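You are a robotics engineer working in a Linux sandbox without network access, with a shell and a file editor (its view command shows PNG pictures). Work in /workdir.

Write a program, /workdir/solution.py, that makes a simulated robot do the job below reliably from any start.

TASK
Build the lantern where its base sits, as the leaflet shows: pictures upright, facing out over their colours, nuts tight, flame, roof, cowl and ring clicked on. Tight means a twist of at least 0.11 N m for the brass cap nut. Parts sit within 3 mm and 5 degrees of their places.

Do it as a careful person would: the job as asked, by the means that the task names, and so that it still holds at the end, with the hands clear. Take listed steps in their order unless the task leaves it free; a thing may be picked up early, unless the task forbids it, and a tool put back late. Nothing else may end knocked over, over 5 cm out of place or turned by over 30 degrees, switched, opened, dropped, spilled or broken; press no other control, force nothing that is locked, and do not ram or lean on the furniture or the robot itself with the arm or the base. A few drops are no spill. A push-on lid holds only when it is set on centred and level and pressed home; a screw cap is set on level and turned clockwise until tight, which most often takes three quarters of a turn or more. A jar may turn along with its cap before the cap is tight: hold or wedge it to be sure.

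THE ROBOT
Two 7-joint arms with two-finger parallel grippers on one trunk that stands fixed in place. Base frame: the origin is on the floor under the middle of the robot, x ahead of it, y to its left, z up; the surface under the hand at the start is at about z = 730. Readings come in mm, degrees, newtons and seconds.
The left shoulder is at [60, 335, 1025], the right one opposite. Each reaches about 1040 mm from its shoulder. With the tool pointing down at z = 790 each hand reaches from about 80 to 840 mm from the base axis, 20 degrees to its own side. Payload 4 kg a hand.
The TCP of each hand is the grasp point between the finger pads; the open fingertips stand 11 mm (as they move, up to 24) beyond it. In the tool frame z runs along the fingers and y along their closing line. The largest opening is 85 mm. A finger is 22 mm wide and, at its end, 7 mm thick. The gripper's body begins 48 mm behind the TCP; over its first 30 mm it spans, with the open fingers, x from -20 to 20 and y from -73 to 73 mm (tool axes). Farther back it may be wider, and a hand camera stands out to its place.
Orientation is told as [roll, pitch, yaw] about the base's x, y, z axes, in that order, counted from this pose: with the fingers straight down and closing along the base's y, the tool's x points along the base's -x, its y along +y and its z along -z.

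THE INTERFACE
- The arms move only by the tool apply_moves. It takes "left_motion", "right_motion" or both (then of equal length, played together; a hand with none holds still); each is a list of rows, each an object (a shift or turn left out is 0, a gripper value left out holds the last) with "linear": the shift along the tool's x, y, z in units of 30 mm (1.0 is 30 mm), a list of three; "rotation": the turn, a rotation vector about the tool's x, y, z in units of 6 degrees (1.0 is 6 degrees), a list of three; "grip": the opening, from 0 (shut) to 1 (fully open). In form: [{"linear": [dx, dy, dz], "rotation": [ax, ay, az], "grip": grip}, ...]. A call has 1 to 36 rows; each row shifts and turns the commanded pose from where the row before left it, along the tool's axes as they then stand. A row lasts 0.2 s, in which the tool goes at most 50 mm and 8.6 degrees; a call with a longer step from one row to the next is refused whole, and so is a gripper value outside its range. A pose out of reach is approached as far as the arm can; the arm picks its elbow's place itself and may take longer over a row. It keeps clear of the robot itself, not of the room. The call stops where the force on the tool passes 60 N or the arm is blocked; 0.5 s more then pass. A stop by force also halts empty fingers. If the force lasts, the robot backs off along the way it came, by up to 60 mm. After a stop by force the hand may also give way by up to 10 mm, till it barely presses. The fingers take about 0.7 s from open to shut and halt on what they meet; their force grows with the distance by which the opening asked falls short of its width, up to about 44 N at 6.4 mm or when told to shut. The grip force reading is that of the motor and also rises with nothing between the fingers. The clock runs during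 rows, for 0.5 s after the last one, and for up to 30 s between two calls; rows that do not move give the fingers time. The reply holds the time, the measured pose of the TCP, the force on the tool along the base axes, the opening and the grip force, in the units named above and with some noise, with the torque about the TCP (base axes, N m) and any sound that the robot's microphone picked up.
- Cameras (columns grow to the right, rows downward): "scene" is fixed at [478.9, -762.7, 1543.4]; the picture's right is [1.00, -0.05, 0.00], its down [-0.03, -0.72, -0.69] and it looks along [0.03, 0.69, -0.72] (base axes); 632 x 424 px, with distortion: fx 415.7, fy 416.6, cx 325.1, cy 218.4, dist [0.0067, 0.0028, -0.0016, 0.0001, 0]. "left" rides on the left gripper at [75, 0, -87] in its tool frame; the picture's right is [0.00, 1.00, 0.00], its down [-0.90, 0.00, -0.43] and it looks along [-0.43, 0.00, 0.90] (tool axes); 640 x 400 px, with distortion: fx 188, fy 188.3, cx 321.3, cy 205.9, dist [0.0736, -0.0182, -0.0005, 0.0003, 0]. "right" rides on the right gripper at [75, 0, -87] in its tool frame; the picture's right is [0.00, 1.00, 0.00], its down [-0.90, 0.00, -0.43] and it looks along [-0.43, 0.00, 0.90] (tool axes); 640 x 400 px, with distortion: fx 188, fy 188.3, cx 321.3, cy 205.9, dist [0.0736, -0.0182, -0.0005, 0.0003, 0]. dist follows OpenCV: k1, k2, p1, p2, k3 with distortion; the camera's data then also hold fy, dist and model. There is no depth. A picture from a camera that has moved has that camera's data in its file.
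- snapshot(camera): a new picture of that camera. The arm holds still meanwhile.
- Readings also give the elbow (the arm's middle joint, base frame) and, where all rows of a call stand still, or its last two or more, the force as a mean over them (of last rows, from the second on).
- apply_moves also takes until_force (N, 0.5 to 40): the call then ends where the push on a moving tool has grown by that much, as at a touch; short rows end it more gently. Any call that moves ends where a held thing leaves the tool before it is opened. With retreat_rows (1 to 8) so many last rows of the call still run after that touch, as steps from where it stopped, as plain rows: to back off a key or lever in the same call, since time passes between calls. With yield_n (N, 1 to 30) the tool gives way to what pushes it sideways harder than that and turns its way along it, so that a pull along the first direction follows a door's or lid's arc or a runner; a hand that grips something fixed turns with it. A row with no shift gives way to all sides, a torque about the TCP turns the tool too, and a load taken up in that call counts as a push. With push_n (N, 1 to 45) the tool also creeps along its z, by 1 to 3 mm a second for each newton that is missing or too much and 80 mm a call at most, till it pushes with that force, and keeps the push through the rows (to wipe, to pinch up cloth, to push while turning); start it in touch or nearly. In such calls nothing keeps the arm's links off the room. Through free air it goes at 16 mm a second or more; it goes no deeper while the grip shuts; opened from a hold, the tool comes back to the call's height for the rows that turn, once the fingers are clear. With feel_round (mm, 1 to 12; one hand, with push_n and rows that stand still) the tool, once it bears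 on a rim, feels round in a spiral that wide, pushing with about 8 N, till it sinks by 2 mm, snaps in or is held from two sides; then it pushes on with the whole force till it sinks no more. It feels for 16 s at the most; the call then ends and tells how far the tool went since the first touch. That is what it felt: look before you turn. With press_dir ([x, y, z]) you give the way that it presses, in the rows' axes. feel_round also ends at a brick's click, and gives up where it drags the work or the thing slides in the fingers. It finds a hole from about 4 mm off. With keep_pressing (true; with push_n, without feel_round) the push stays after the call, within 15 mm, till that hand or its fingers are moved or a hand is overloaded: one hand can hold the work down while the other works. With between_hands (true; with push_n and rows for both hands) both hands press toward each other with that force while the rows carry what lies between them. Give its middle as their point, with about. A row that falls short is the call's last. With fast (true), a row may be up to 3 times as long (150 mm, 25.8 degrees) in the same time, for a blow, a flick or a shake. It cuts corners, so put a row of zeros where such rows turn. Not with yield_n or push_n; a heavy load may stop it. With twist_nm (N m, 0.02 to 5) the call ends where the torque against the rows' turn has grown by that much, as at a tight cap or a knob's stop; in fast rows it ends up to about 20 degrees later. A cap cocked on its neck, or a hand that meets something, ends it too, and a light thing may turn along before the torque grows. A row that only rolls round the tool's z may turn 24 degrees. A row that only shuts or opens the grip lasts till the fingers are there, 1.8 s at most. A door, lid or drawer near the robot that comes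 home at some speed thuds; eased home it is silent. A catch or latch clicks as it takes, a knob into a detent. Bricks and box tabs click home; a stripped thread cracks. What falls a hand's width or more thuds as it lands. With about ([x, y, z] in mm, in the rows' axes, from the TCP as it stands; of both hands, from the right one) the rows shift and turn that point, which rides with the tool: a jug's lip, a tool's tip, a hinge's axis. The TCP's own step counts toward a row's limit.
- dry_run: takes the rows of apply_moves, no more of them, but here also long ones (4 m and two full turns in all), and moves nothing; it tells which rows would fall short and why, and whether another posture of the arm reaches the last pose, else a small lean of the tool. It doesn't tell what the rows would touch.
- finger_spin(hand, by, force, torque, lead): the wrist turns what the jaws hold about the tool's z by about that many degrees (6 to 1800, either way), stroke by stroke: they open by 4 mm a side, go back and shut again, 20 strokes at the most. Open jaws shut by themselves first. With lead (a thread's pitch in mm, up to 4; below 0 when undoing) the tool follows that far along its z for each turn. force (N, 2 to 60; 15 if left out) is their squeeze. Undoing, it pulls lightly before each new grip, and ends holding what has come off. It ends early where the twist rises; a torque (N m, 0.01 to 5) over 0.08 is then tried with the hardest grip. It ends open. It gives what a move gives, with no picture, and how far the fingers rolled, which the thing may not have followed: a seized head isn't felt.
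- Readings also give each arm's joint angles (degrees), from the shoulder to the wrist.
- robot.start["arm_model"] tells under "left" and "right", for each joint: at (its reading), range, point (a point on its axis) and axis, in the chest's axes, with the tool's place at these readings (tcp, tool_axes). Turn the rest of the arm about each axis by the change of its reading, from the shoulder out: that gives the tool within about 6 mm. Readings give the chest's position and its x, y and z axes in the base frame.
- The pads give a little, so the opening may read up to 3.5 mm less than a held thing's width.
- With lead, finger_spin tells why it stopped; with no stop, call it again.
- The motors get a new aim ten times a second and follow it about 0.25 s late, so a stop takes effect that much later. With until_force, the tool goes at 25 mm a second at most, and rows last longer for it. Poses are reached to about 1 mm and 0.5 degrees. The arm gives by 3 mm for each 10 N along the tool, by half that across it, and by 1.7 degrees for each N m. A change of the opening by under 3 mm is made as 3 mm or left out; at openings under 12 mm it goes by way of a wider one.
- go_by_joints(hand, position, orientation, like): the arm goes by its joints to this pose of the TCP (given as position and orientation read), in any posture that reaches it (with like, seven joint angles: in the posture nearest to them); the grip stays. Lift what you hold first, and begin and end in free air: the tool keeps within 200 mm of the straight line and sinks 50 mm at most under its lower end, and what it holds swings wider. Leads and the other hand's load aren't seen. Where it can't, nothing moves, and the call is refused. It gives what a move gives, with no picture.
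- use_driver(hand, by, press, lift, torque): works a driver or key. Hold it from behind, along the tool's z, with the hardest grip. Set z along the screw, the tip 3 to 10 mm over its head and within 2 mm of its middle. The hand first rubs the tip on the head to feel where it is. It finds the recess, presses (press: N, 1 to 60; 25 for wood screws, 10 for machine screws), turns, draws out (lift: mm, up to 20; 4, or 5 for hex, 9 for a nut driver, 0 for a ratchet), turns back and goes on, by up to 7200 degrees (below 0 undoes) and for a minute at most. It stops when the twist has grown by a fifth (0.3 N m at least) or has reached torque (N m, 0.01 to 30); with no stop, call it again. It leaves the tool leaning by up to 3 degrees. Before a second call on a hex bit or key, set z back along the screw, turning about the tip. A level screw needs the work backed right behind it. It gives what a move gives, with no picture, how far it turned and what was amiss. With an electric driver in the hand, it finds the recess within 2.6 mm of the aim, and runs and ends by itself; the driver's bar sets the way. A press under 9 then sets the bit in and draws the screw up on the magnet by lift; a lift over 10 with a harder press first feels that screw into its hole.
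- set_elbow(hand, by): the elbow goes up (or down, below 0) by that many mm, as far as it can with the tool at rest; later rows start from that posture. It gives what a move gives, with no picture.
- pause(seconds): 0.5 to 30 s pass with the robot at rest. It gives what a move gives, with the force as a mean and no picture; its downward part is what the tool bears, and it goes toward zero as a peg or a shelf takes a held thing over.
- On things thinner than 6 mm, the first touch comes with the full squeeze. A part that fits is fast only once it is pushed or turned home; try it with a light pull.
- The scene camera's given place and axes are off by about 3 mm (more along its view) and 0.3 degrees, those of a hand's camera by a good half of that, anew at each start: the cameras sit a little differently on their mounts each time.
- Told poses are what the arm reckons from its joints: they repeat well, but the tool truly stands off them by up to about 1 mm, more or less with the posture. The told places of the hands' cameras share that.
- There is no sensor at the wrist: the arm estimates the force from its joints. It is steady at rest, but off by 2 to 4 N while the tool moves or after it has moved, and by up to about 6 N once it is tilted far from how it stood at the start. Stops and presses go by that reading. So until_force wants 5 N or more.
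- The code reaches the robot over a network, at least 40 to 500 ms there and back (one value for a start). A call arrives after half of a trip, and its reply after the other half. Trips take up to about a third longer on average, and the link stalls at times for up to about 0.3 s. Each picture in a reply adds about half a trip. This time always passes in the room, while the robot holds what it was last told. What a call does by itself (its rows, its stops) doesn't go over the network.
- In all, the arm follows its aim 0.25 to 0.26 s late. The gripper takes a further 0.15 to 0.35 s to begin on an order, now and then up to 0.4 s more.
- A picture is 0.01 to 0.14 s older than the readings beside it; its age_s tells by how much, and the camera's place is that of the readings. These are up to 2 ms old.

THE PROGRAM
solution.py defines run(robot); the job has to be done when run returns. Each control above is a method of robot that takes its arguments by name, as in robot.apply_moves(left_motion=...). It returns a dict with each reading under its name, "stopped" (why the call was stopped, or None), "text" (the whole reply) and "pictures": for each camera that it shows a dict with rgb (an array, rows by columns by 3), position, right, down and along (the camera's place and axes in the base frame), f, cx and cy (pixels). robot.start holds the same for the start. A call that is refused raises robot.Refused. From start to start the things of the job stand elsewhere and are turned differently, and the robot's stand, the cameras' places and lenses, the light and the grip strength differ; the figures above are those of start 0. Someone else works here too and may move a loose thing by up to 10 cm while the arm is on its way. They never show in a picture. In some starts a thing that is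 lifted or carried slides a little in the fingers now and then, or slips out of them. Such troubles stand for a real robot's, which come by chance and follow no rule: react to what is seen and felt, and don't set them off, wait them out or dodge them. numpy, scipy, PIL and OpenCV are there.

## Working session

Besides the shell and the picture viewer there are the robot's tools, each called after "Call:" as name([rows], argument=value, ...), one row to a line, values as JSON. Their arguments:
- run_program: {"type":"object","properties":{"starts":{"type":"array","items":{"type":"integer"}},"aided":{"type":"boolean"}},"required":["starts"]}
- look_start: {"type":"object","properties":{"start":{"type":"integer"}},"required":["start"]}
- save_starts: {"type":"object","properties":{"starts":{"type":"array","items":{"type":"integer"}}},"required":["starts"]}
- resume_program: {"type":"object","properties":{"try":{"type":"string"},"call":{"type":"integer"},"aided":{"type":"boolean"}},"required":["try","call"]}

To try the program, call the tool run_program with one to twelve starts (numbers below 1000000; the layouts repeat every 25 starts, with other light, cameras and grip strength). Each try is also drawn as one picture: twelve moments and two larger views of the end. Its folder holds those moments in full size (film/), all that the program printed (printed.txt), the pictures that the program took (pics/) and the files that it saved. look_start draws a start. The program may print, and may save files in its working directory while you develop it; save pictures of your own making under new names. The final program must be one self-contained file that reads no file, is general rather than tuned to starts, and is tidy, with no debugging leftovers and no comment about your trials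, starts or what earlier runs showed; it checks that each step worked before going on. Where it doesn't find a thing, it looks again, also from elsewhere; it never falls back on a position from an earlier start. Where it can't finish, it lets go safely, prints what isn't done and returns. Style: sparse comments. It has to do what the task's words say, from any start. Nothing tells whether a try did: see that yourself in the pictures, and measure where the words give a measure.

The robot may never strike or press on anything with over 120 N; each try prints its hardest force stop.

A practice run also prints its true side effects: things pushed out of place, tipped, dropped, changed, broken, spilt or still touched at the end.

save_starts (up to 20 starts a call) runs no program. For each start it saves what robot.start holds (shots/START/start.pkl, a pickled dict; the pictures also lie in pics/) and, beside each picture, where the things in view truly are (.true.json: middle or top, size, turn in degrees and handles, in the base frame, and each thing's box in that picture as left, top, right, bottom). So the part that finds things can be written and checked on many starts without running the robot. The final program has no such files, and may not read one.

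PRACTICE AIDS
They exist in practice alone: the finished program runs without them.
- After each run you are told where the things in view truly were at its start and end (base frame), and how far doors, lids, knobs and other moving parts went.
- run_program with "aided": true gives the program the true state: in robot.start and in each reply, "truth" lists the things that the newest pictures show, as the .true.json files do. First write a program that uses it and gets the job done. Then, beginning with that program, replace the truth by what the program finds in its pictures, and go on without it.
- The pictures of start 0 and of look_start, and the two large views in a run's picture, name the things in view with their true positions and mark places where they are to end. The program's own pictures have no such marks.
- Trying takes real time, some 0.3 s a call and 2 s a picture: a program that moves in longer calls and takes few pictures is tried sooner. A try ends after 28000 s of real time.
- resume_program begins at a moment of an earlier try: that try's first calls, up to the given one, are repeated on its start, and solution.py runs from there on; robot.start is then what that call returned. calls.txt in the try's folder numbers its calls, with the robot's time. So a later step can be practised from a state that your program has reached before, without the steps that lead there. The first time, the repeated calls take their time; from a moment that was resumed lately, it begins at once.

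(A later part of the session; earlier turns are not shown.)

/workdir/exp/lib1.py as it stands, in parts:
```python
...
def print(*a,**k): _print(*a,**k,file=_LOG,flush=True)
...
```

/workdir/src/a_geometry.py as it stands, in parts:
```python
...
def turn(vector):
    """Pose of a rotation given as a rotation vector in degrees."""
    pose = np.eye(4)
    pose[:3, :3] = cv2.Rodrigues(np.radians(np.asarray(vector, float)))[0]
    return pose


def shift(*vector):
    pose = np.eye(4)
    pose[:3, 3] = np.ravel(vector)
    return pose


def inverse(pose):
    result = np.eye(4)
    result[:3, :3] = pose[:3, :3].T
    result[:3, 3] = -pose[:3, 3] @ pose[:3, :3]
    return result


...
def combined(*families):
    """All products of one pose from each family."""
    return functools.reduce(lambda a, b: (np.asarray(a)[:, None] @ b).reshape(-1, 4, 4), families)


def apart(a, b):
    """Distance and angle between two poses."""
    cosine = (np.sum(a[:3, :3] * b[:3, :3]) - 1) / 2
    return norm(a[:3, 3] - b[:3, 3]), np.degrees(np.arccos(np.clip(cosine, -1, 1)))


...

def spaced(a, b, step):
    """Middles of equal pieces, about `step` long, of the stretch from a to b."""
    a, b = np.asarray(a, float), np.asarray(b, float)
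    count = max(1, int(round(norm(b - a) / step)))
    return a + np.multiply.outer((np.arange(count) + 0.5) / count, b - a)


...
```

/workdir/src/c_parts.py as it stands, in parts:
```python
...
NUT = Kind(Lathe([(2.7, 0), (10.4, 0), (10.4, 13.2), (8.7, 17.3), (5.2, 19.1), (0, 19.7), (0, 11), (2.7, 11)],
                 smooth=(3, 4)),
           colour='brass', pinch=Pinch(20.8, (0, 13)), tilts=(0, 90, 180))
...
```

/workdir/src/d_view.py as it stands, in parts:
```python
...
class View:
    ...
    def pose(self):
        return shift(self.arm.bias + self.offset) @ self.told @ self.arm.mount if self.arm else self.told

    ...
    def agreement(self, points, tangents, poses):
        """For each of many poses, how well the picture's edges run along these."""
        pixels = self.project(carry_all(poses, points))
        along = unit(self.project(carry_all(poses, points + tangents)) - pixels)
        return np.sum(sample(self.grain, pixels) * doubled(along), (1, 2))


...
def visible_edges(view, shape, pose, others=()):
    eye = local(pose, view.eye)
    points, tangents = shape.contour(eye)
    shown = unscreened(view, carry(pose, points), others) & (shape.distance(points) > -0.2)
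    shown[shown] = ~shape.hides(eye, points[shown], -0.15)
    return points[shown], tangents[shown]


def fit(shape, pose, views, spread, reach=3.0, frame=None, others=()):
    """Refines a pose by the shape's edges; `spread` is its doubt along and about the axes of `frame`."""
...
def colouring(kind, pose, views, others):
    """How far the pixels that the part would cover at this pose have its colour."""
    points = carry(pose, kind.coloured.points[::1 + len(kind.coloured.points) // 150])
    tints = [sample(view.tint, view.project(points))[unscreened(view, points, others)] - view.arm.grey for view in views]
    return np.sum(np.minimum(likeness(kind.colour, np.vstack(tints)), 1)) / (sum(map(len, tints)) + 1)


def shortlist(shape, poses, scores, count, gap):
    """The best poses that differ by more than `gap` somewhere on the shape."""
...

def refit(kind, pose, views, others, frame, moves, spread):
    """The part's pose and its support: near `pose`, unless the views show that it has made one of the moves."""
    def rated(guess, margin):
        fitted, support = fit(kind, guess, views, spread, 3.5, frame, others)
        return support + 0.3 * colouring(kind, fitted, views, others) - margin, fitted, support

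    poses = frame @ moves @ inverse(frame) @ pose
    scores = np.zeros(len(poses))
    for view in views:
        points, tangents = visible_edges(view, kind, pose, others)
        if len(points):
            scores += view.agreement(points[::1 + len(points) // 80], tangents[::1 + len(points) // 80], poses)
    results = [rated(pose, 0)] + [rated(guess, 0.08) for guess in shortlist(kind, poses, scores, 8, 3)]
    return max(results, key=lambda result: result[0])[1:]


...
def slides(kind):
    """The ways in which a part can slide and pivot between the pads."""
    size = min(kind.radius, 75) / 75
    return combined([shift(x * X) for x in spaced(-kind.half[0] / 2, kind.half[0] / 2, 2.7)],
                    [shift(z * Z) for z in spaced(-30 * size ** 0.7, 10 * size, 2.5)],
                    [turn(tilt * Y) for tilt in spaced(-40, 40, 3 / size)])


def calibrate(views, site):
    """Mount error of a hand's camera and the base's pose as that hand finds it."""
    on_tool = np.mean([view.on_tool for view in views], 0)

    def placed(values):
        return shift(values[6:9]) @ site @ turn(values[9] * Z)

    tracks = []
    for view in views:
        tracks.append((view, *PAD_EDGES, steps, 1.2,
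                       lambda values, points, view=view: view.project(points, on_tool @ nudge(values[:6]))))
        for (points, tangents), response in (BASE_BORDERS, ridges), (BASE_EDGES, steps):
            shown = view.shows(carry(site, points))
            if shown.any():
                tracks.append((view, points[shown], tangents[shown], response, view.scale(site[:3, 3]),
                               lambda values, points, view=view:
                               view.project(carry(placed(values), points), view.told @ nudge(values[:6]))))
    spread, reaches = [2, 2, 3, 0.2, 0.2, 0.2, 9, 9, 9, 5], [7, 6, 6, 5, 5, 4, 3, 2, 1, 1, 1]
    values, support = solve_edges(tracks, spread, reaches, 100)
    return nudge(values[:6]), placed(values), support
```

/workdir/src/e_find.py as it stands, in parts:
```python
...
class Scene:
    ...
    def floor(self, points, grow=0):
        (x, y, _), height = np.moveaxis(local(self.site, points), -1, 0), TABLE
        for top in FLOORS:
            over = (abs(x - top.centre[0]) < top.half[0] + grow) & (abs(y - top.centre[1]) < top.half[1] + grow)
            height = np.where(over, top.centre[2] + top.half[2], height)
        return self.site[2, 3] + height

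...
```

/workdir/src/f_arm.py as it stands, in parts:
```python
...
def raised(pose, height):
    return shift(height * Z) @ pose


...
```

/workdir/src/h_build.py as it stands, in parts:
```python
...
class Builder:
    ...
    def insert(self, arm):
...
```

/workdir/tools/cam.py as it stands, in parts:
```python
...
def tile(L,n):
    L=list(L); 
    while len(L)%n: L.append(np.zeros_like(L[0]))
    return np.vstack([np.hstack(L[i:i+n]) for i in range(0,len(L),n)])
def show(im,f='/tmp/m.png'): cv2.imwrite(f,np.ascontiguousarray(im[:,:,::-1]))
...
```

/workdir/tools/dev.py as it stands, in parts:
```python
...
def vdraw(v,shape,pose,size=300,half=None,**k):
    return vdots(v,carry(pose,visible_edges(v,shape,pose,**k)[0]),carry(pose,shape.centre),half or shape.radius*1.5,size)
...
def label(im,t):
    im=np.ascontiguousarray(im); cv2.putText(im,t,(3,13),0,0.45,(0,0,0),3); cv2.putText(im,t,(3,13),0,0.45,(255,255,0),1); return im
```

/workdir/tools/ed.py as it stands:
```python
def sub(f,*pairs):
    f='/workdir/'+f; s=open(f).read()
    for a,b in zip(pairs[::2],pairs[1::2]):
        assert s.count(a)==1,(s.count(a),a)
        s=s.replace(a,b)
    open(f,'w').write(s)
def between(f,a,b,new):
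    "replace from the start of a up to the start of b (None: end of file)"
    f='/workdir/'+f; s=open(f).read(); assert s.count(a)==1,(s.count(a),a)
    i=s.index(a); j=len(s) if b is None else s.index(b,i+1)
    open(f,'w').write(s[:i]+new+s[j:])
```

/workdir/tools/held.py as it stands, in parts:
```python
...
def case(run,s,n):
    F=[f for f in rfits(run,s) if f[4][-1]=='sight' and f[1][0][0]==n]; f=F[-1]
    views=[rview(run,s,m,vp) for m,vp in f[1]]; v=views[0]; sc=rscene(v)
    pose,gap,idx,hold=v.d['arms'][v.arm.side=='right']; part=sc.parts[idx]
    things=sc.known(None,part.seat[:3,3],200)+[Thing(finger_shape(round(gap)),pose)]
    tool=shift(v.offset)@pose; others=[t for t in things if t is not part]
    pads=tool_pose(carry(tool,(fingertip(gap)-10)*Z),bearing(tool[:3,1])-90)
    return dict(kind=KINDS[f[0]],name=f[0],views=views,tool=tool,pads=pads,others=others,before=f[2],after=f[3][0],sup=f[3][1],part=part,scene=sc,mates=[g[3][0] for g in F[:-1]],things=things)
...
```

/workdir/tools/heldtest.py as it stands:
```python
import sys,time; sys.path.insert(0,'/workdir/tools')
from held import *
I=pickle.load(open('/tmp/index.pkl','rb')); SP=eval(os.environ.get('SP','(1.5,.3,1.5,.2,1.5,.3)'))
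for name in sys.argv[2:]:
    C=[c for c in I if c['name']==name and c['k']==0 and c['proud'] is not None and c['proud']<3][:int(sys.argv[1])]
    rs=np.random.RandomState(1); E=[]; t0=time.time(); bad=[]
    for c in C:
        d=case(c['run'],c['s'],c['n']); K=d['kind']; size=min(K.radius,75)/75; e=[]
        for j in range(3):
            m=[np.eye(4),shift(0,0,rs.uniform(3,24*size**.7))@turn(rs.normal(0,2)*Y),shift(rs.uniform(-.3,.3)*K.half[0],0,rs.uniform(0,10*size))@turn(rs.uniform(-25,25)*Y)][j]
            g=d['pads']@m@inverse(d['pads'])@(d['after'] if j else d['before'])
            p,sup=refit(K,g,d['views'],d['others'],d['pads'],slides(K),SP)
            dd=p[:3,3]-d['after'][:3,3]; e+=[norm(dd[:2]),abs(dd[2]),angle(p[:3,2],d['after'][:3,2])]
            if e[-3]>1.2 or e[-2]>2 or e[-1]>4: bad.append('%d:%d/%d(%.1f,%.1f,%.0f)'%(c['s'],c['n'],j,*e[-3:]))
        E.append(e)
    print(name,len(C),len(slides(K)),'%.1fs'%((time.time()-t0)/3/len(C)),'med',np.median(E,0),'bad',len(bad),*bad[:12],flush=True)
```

View /tmp/m.png

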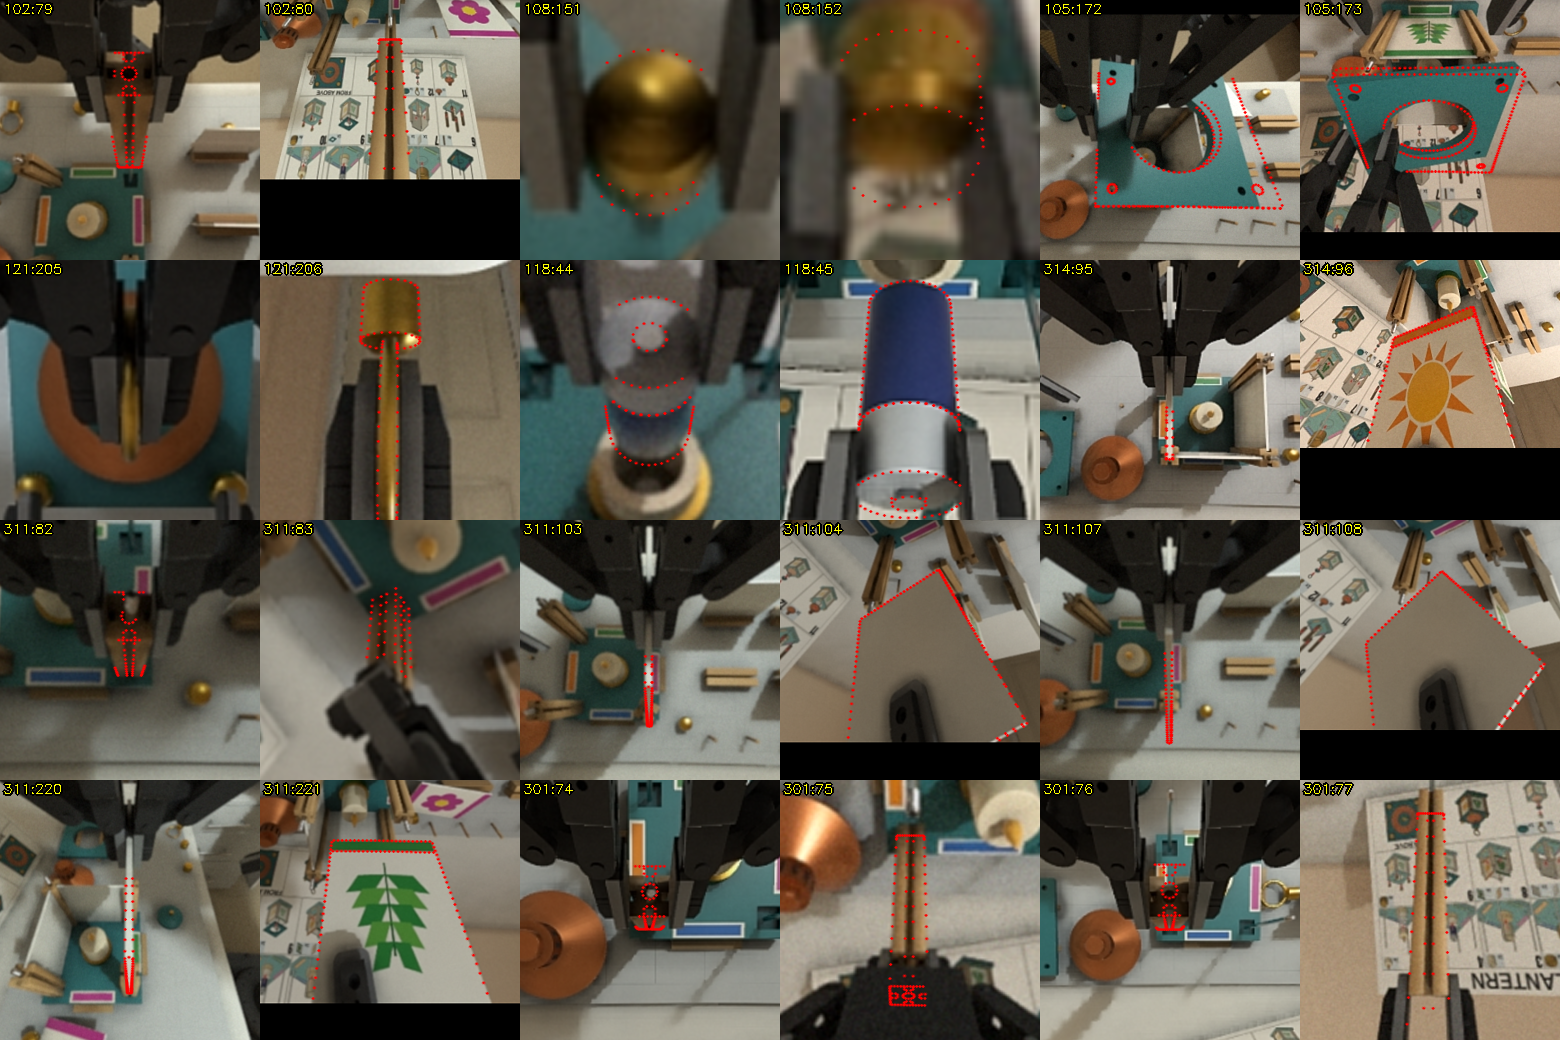

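```bash
cd /workdir && cat > /tmp/a.py <<'E'
import sys; sys.path.insert(0,'/workdir/tools')
from held import *
L=[]; sp=(1.5,.3,1.5,.2,1.5,.3)
for run,s,n,dz in [(16,108,151,-8),(18,301,72,-22),(18,301,76,-21),(18,311,84,-4)]:
    d=case(run,s,n); K=d['kind']; pose=d['before']; views=d['views']; fr=d['pads']
    poses=fr@slides(K)@inverse(fr)@pose; sc=0
    for v in views:
        P,T=visible_edges(v,K,pose,d['others']); sc=sc+v.agreement(P[::1+len(P)//80],T[::1+len(P)//80],poses); print(len(P),end=' ')
    print(s,n)
    for g in [pose,raised(pose,dz)]+shortlist(K,poses,sc,5,3):
        p,sup=fit(K,g,views,sp,3.5,fr,d['others']); print('   %.2f+%.2f'%(sup,.3*colouring(K,p,views,d['others'])),np.round(p[:3,3]-pose[:3,3],1),'%.1f'%apart(p,pose)[1],[len(visible_edges(v,K,p,d['others'])[0]) for v in views],['%.0f'%v.agreement(*visible_edges(v,K,p,d['others']),p[None])[0] for v in views])
    p=fit(K,raised(pose,dz),views,sp,3.5,fr,d['others'])[0]
    for v in views: L.append(label(vdraw(v,K,p,390,K.radius*(1.3 if v is views[1] or K is NUT else 0.7),others=d['others']),f'{s}:{v.n}'))
show(tile(L,4))
E
OMP_NUM_THREADS=1 python /tmp/a.py
```

```text
27 45 108 151
   0.33+0.24 [ 0.8 -0.7 -3.3] 0.2 [25, 46] ['14', '6']
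   0.45+0.27 [-0.2  0.1 -8.1] 0.2 [27, 51] ['16', '22']
   0.26+0.19 [ 2.8 -2.4  1.9] 0.8 [24, 43] ['11', '5']
   0.41+0.20 [ 0.4 -0.2  1.7] 16.8 [15, 46] ['9', '6']
   0.26+0.19 [ 1.7 -1.3  3.1] 0.5 [24, 43] ['11', '5']
   0.35+0.24 [ 0.9 -0.7 -3.5] 0.7 [26, 46] ['15', '6']
   0.27+0.16 [ 6.7 -5.4  6.1] 16.1 [23, 40] ['10', '6']
80 54 301 72
   0.42+0.18 [ 2.1  0.1 -0.4] 0.6 [80, 54] ['2', '19']
   0.59+0.18 [  1.    0.1 -22.5] 0.9 [91, 64] ['18', '31']
   0.41+0.19 [-0.8  0.2  2.4] 2.8 [80, 55] ['9', '21']
   0.41+0.19 [-2.1  0.1 -8.5] 1.8 [86, 58] ['15', '21']
   0.46+0.18 [ 1.8  0.2 -7.8] 0.3 [86, 58] ['11', '22']
   0.40+0.19 [-1.2  0.2  3.6] 1.3 [82, 54] ['9', '20']
   0.41+0.19 [-0.6  0.2 -0.9] 2.5 [80, 54] ['7', '18']
80 62 301 76
   0.43+0.17 [-0.2  0.3  0.9] 0.4 [80, 62] ['2', '20']
   0.57+0.18 [ -1.3   0.3 -22.5] 0.3 [91, 139] ['16', '45']
   0.48+0.16 [-0.5  0.2 -6.8] 3.0 [86, 78] ['19', '23']
   0.47+0.16 [-0.9  0.3 -3.1] 2.4 [82, 77] ['5', '21']
   0.41+0.16 [-0.5  0.2  1.6] 2.6 [81, 61] ['5', '21']
   0.42+0.19 [-9.   0.3 -2.1] 5.9 [39, 63] ['4', '22']
   0.38+0.19 [-12.3   0.3  -5.9] 7.1 [40, 78] ['5', '22']
83 93 311 84
   0.49+0.23 [-1.2  0.3 -2.2] 0.7 [83, 93] ['25', '48']
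   0.49+0.23 [-0.9  0.4 -3.1] 0.5 [83, 96] ['26', '48']
   0.42+0.22 [-1.   0.1 -6.3] 0.1 [85, 103] ['28', '41']
   0.49+0.23 [-1.   0.4 -2.8] 0.5 [83, 94] ['26', '48']
   0.48+0.23 [-1.1  0.3 -2.2] 0.6 [83, 93] ['25', '48']
   0.37+0.23 [-0.9  0.   2.4] 0.1 [84, 91] ['14', '44']
   0.38+0.23 [-2.5 -0.   1.3] 1.7 [82, 91] ['21', '45']
```

View /tmp/m.png

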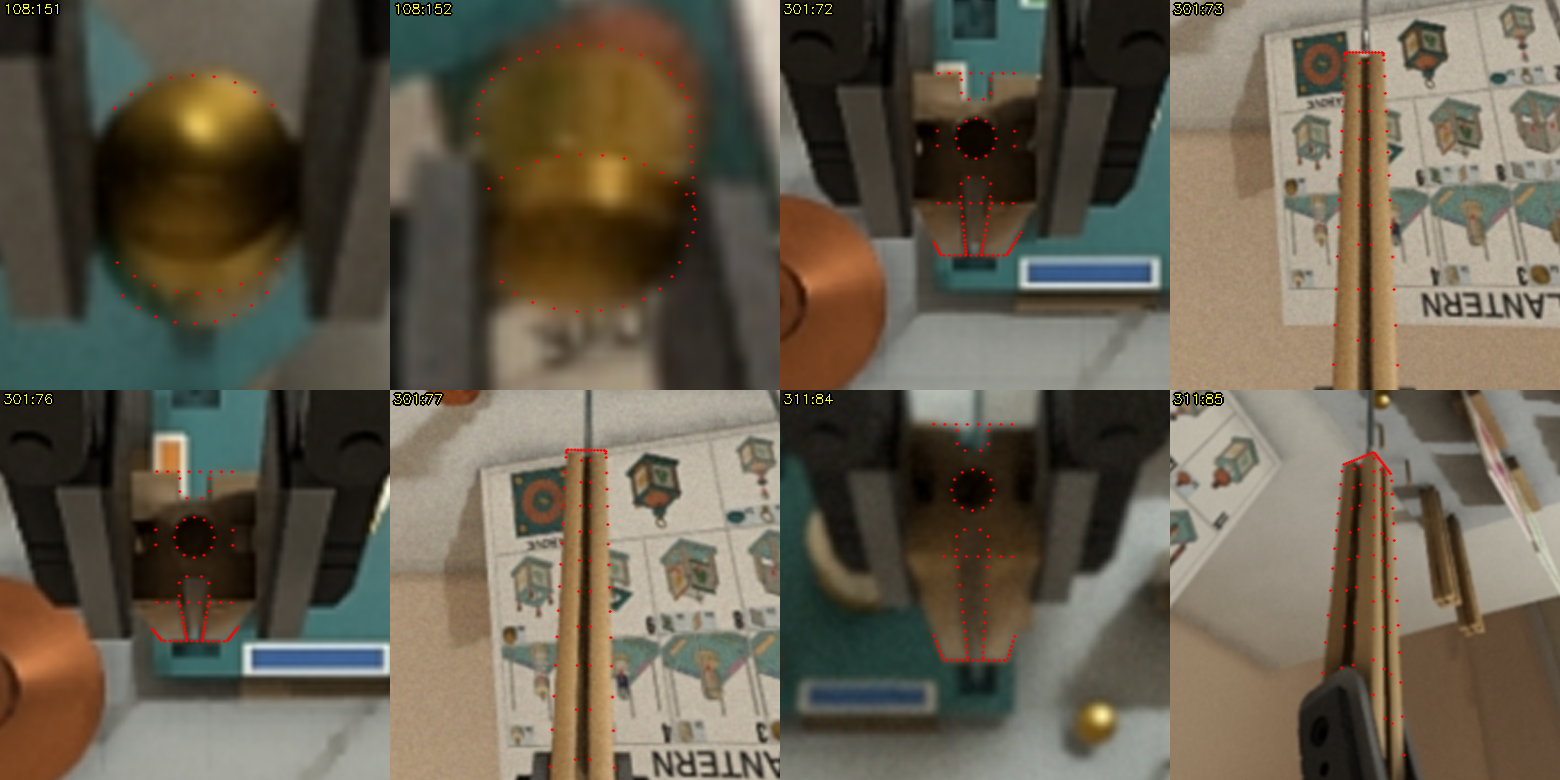

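```bash
cd /workdir && python - <<'E'
import sys; sys.path.insert(0,'tools')
from ed import *
sub('src/a_geometry.py',"""def spaced(a, b, step):""",'''def multiples(low, high, step):
    return step * np.arange(np.ceil(low / step), np.floor(high / step) + 1)


def spaced(a, b, step):''')
between('src/d_view.py','def refit(','def calibrate(','''def refit(kind, pose, views, others, frame, moves):
    """The part's pose and its support: at `pose`, unless the views show that it has made one of the moves."""
    def rated(guess, spread, margin):
        fitted, support = fit(kind, guess, views, spread, 3.5, frame, others)
        return support + 0.3 * colouring(kind, fitted, views, others) - margin, fitted, support

    poses = frame @ moves @ inverse(frame) @ pose
    scores = np.zeros(len(poses))
    for view in views:
        points, tangents = visible_edges(view, kind, pose, others)
        if len(points):
            scores += view.agreement(points[::1 + len(points) // 80], tangents[::1 + len(points) // 80], poses)
    firm, loose = (1, 0.3, 0.3, 0.2, 0.4, 0.3), (1.5, 0.3, 1.5, 0.2, 1.5, 0.3)
    results = [rated(pose, firm, 0), rated(pose, loose, 0.03)]
    results += [rated(guess, loose, 0.08) for guess in shortlist(kind, poses, scores, 14, 3)]
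    return max(results, key=lambda result: result[0])[1:]


@functools.lru_cache(None)
def slides(kind):
    """The ways in which a part can slide, pivot and droop between the pads."""
    size = min(kind.radius / 75, 1)
    sideways = [shift(x * X) for x in multiples(-0.6 * kind.half[0], 0.6 * kind.half[0], 1.3 + size)]
    drops = [shift(z * Z) for z in multiples(-30 * np.sqrt(size), 10 * size, 1.3 + size / 2)]
    pivots = [turn(tilt * Y) for tilt in multiples(-45, 45, 2 / size)]
    droops = [turn((x, y, 0)) for x, y in itertools.product(multiples(-12, 12, 2 / size), repeat=2)]
    return np.vstack([combined(sideways, drops, pivots), combined(drops, droops)])


''')
sub('tools/heldtest.py',",slides(K),SP)",",slides(K))")
E
(OMP_NUM_THREADS=1 python tools/heldtest.py 40 POST PANEL > /tmp/o1 2>&1 &  OMP_NUM_THREADS=1 python tools/heldtest.py 14 NUT RING BATTERY CUP BODY FLAME FRAME ROOF COWL > /tmp/o2 2>&1; wait); cat /tmp/o1 /tmp/o2
cat > /tmp/a.py <<'E'
import sys; sys.path.insert(0,'/workdir/tools')
from held import *
for run,s,n in [(16,108,151),(16,105,172),(18,314,95),(18,311,82),(18,311,84),(18,311,103),(18,311,107),(18,311,220),(18,301,72),(18,301,74),(18,301,76)]:
    d=case(run,s,n); K=d['kind']
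    p,sup=refit(K,d['before'],d['views'],d['others'],d['pads'],slides(K))
    print(s,n,d['name'],'%.2f'%sup,np.round(p[:3,3]-d['before'][:3,3],1),'%.1f'%apart(p,d['before'])[1])
E
OMP_NUM_THREADS=1 python /tmp/a.py
```

```text
POST 40 6636 0.6s med [0.21 0.09 0.09 0.24 0.4  0.17 0.28 0.5  0.13] bad 7 102:79/1(2.7,1.0,2) 102:79/2(2.7,1.1,2) 105:80/2(1.4,0.0,1) 108:81/1(0.5,3.2,1) 108:81/2(10.3,6.4,6) 123:71/1(1.6,1.4,1) 123:71/2(1.7,1.6,1)
PANEL 40 28468 0.9s med [0.02 0.01 0.01 0.15 0.24 0.15 0.17 0.21 0.14] bad 6 100:104/1(3.0,2.8,2) 102:133/2(0.4,11.2,0) 122:99/1(3.0,2.6,2) 124:103/1(1.1,21.9,1) 303:103/2(13.9,0.2,10) 303:108/1(0.5,6.1,0)
NUT 14 990 0.5s med [0.   0.   0.   0.21 0.21 0.89 0.26 0.14 1.33] bad 3 105:189/1(1.1,1.1,21) 105:189/2(1.1,1.1,21) 108:151/0(1.2,4.8,3)
RING 14 4200 0.6s med [0.   0.   0.   0.2  0.18 0.74 0.26 0.08 1.15] bad 12 108:198/1(2.4,0.2,4) 108:198/2(4.3,0.9,3) 112:213/1(1.1,0.8,4) 112:213/2(1.5,0.7,6) 121:205/0(1.6,0.9,0) 121:205/1(1.9,0.7,2) 121:205/2(12.3,0.1,23) 301:242/0(1.6,1.3,0) 301:242/1(1.3,0.9,2) 313:170/0(1.2,0.1,2) 313:170/1(6.3,2.7,3) 313:170/2(14.3,2.9,22)
BATTERY 14 2670 0.7s med [0.31 0.08 0.27 0.88 0.25 1.18 0.74 0.2  0.89] bad 6 100:67/1(1.4,0.3,2) 112:51/1(1.5,0.2,2) 122:46/0(1.3,0.5,2) 300:58/1(1.5,0.1,2) 300:58/2(1.6,0.1,2) 301:55/1(1.5,1.6,1)
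CUP 14 4200 0.8s med [0.   0.   0.   0.22 0.14 0.38 0.14 0.13 0.15] bad 0
BODY 14 3690 0.7s med [0.   0.   0.   0.13 0.14 0.2  0.1  0.14 0.13] bad 0
FLAME 14 4080 0.7s med [0.   0.   0.   0.23 0.23 0.4  0.2  0.12 0.53] bad 0
Traceback (most recent call last):
  File "/workdir/tools/heldtest.py", line 12, in <module>
    p,sup=refit(K,g,d['views'],d['others'],d['pads'],slides(K))
          ~~~~~^^^^^^^^^^^^^^^^^^^^^^^^^^^^^^^^^^^^^^^^^^^^^^^^
  File "/workdir/src/d_view.py", line 206, in refit
    scores += view.agreement(points[::1 + len(points) // 80], tangents[::1 + len(points) // 80], poses)
              ~~~~~~~~~~~~~~^^^^^^^^^^^^^^^^^^^^^^^^^^^^^^^^^^^^^^^^^^^^^^^^^^^^^^^^^^^^^^^^^^^^^^^^^^^
  File "/workdir/src/d_view.py", line 62, in agreement
    return np.sum(sample(self.grain, pixels) * doubled(along), (1, 2))
                  ~~~~~~^^^^^^^^^^^^^^^^^^^^
  File "/workdir/src/d_view.py", line 79, in sample
    return cv2.remap(image, grid, None, method).reshape(pixels.shape[:-1] + image.shape[2:])
           ~~~~~~~~~^^^^^^^^^^^^^^^^^^^^^^^^^^^
cv2.error: OpenCV(4.12.0) /io/opencv/modules/imgproc/src/imgwarp.cpp:1713: error: (-215:Assertion failed) dst.cols < SHRT_MAX && dst.rows < SHRT_MAX && src.cols < SHRT_MAX && src.rows < SHRT_MAX in function 'remap'

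108 151 NUT 0.33 [ 0.8 -0.7 -3.3] 0.2Traceback (most recent call last):
  File "/tmp/a.py", line 5, in <module>
    p,sup=refit(K,d['before'],d['views'],d['others'],d['pads'],slides(K))
          ~~~~~^^^^^^^^^^^^^^^^^^^^^^^^^^^^^^^^^^^^^^^^^^^^^^^^^^^^^^^^^^
  File "/workdir/src/d_view.py", line 206, in refit
    scores += view.agreement(points[::1 + len(points) // 80], tangents[::1 + len(points) // 80], poses)
              ~~~~~~~~~~~~~~^^^^^^^^^^^^^^^^^^^^^^^^^^^^^^^^^^^^^^^^^^^^^^^^^^^^^^^^^^^^^^^^^^^^^^^^^^^
  File "/workdir/src/d_view.py", line 62, in agreement
    return np.sum(sample(self.grain, pixels) * doubled(along), (1, 2))
                  ~~~~~~^^^^^^^^^^^^^^^^^^^^
  File "/workdir/src/d_view.py", line 79, in sample
    return cv2.remap(image, grid, None, method).reshape(pixels.shape[:-1] + image.shape[2:])
           ~~~~~~~~~^^^^^^^^^^^^^^^^^^^^^^^^^^^
cv2.error: OpenCV(4.12.0) /io/opencv/modules/imgproc/src/imgwarp.cpp:1713: error: (-215:Assertion failed) dst.cols < SHRT_MAX && dst.rows < SHRT_MAX && src.cols < SHRT_MAX && src.rows < SHRT_MAX in function 'remap'
```

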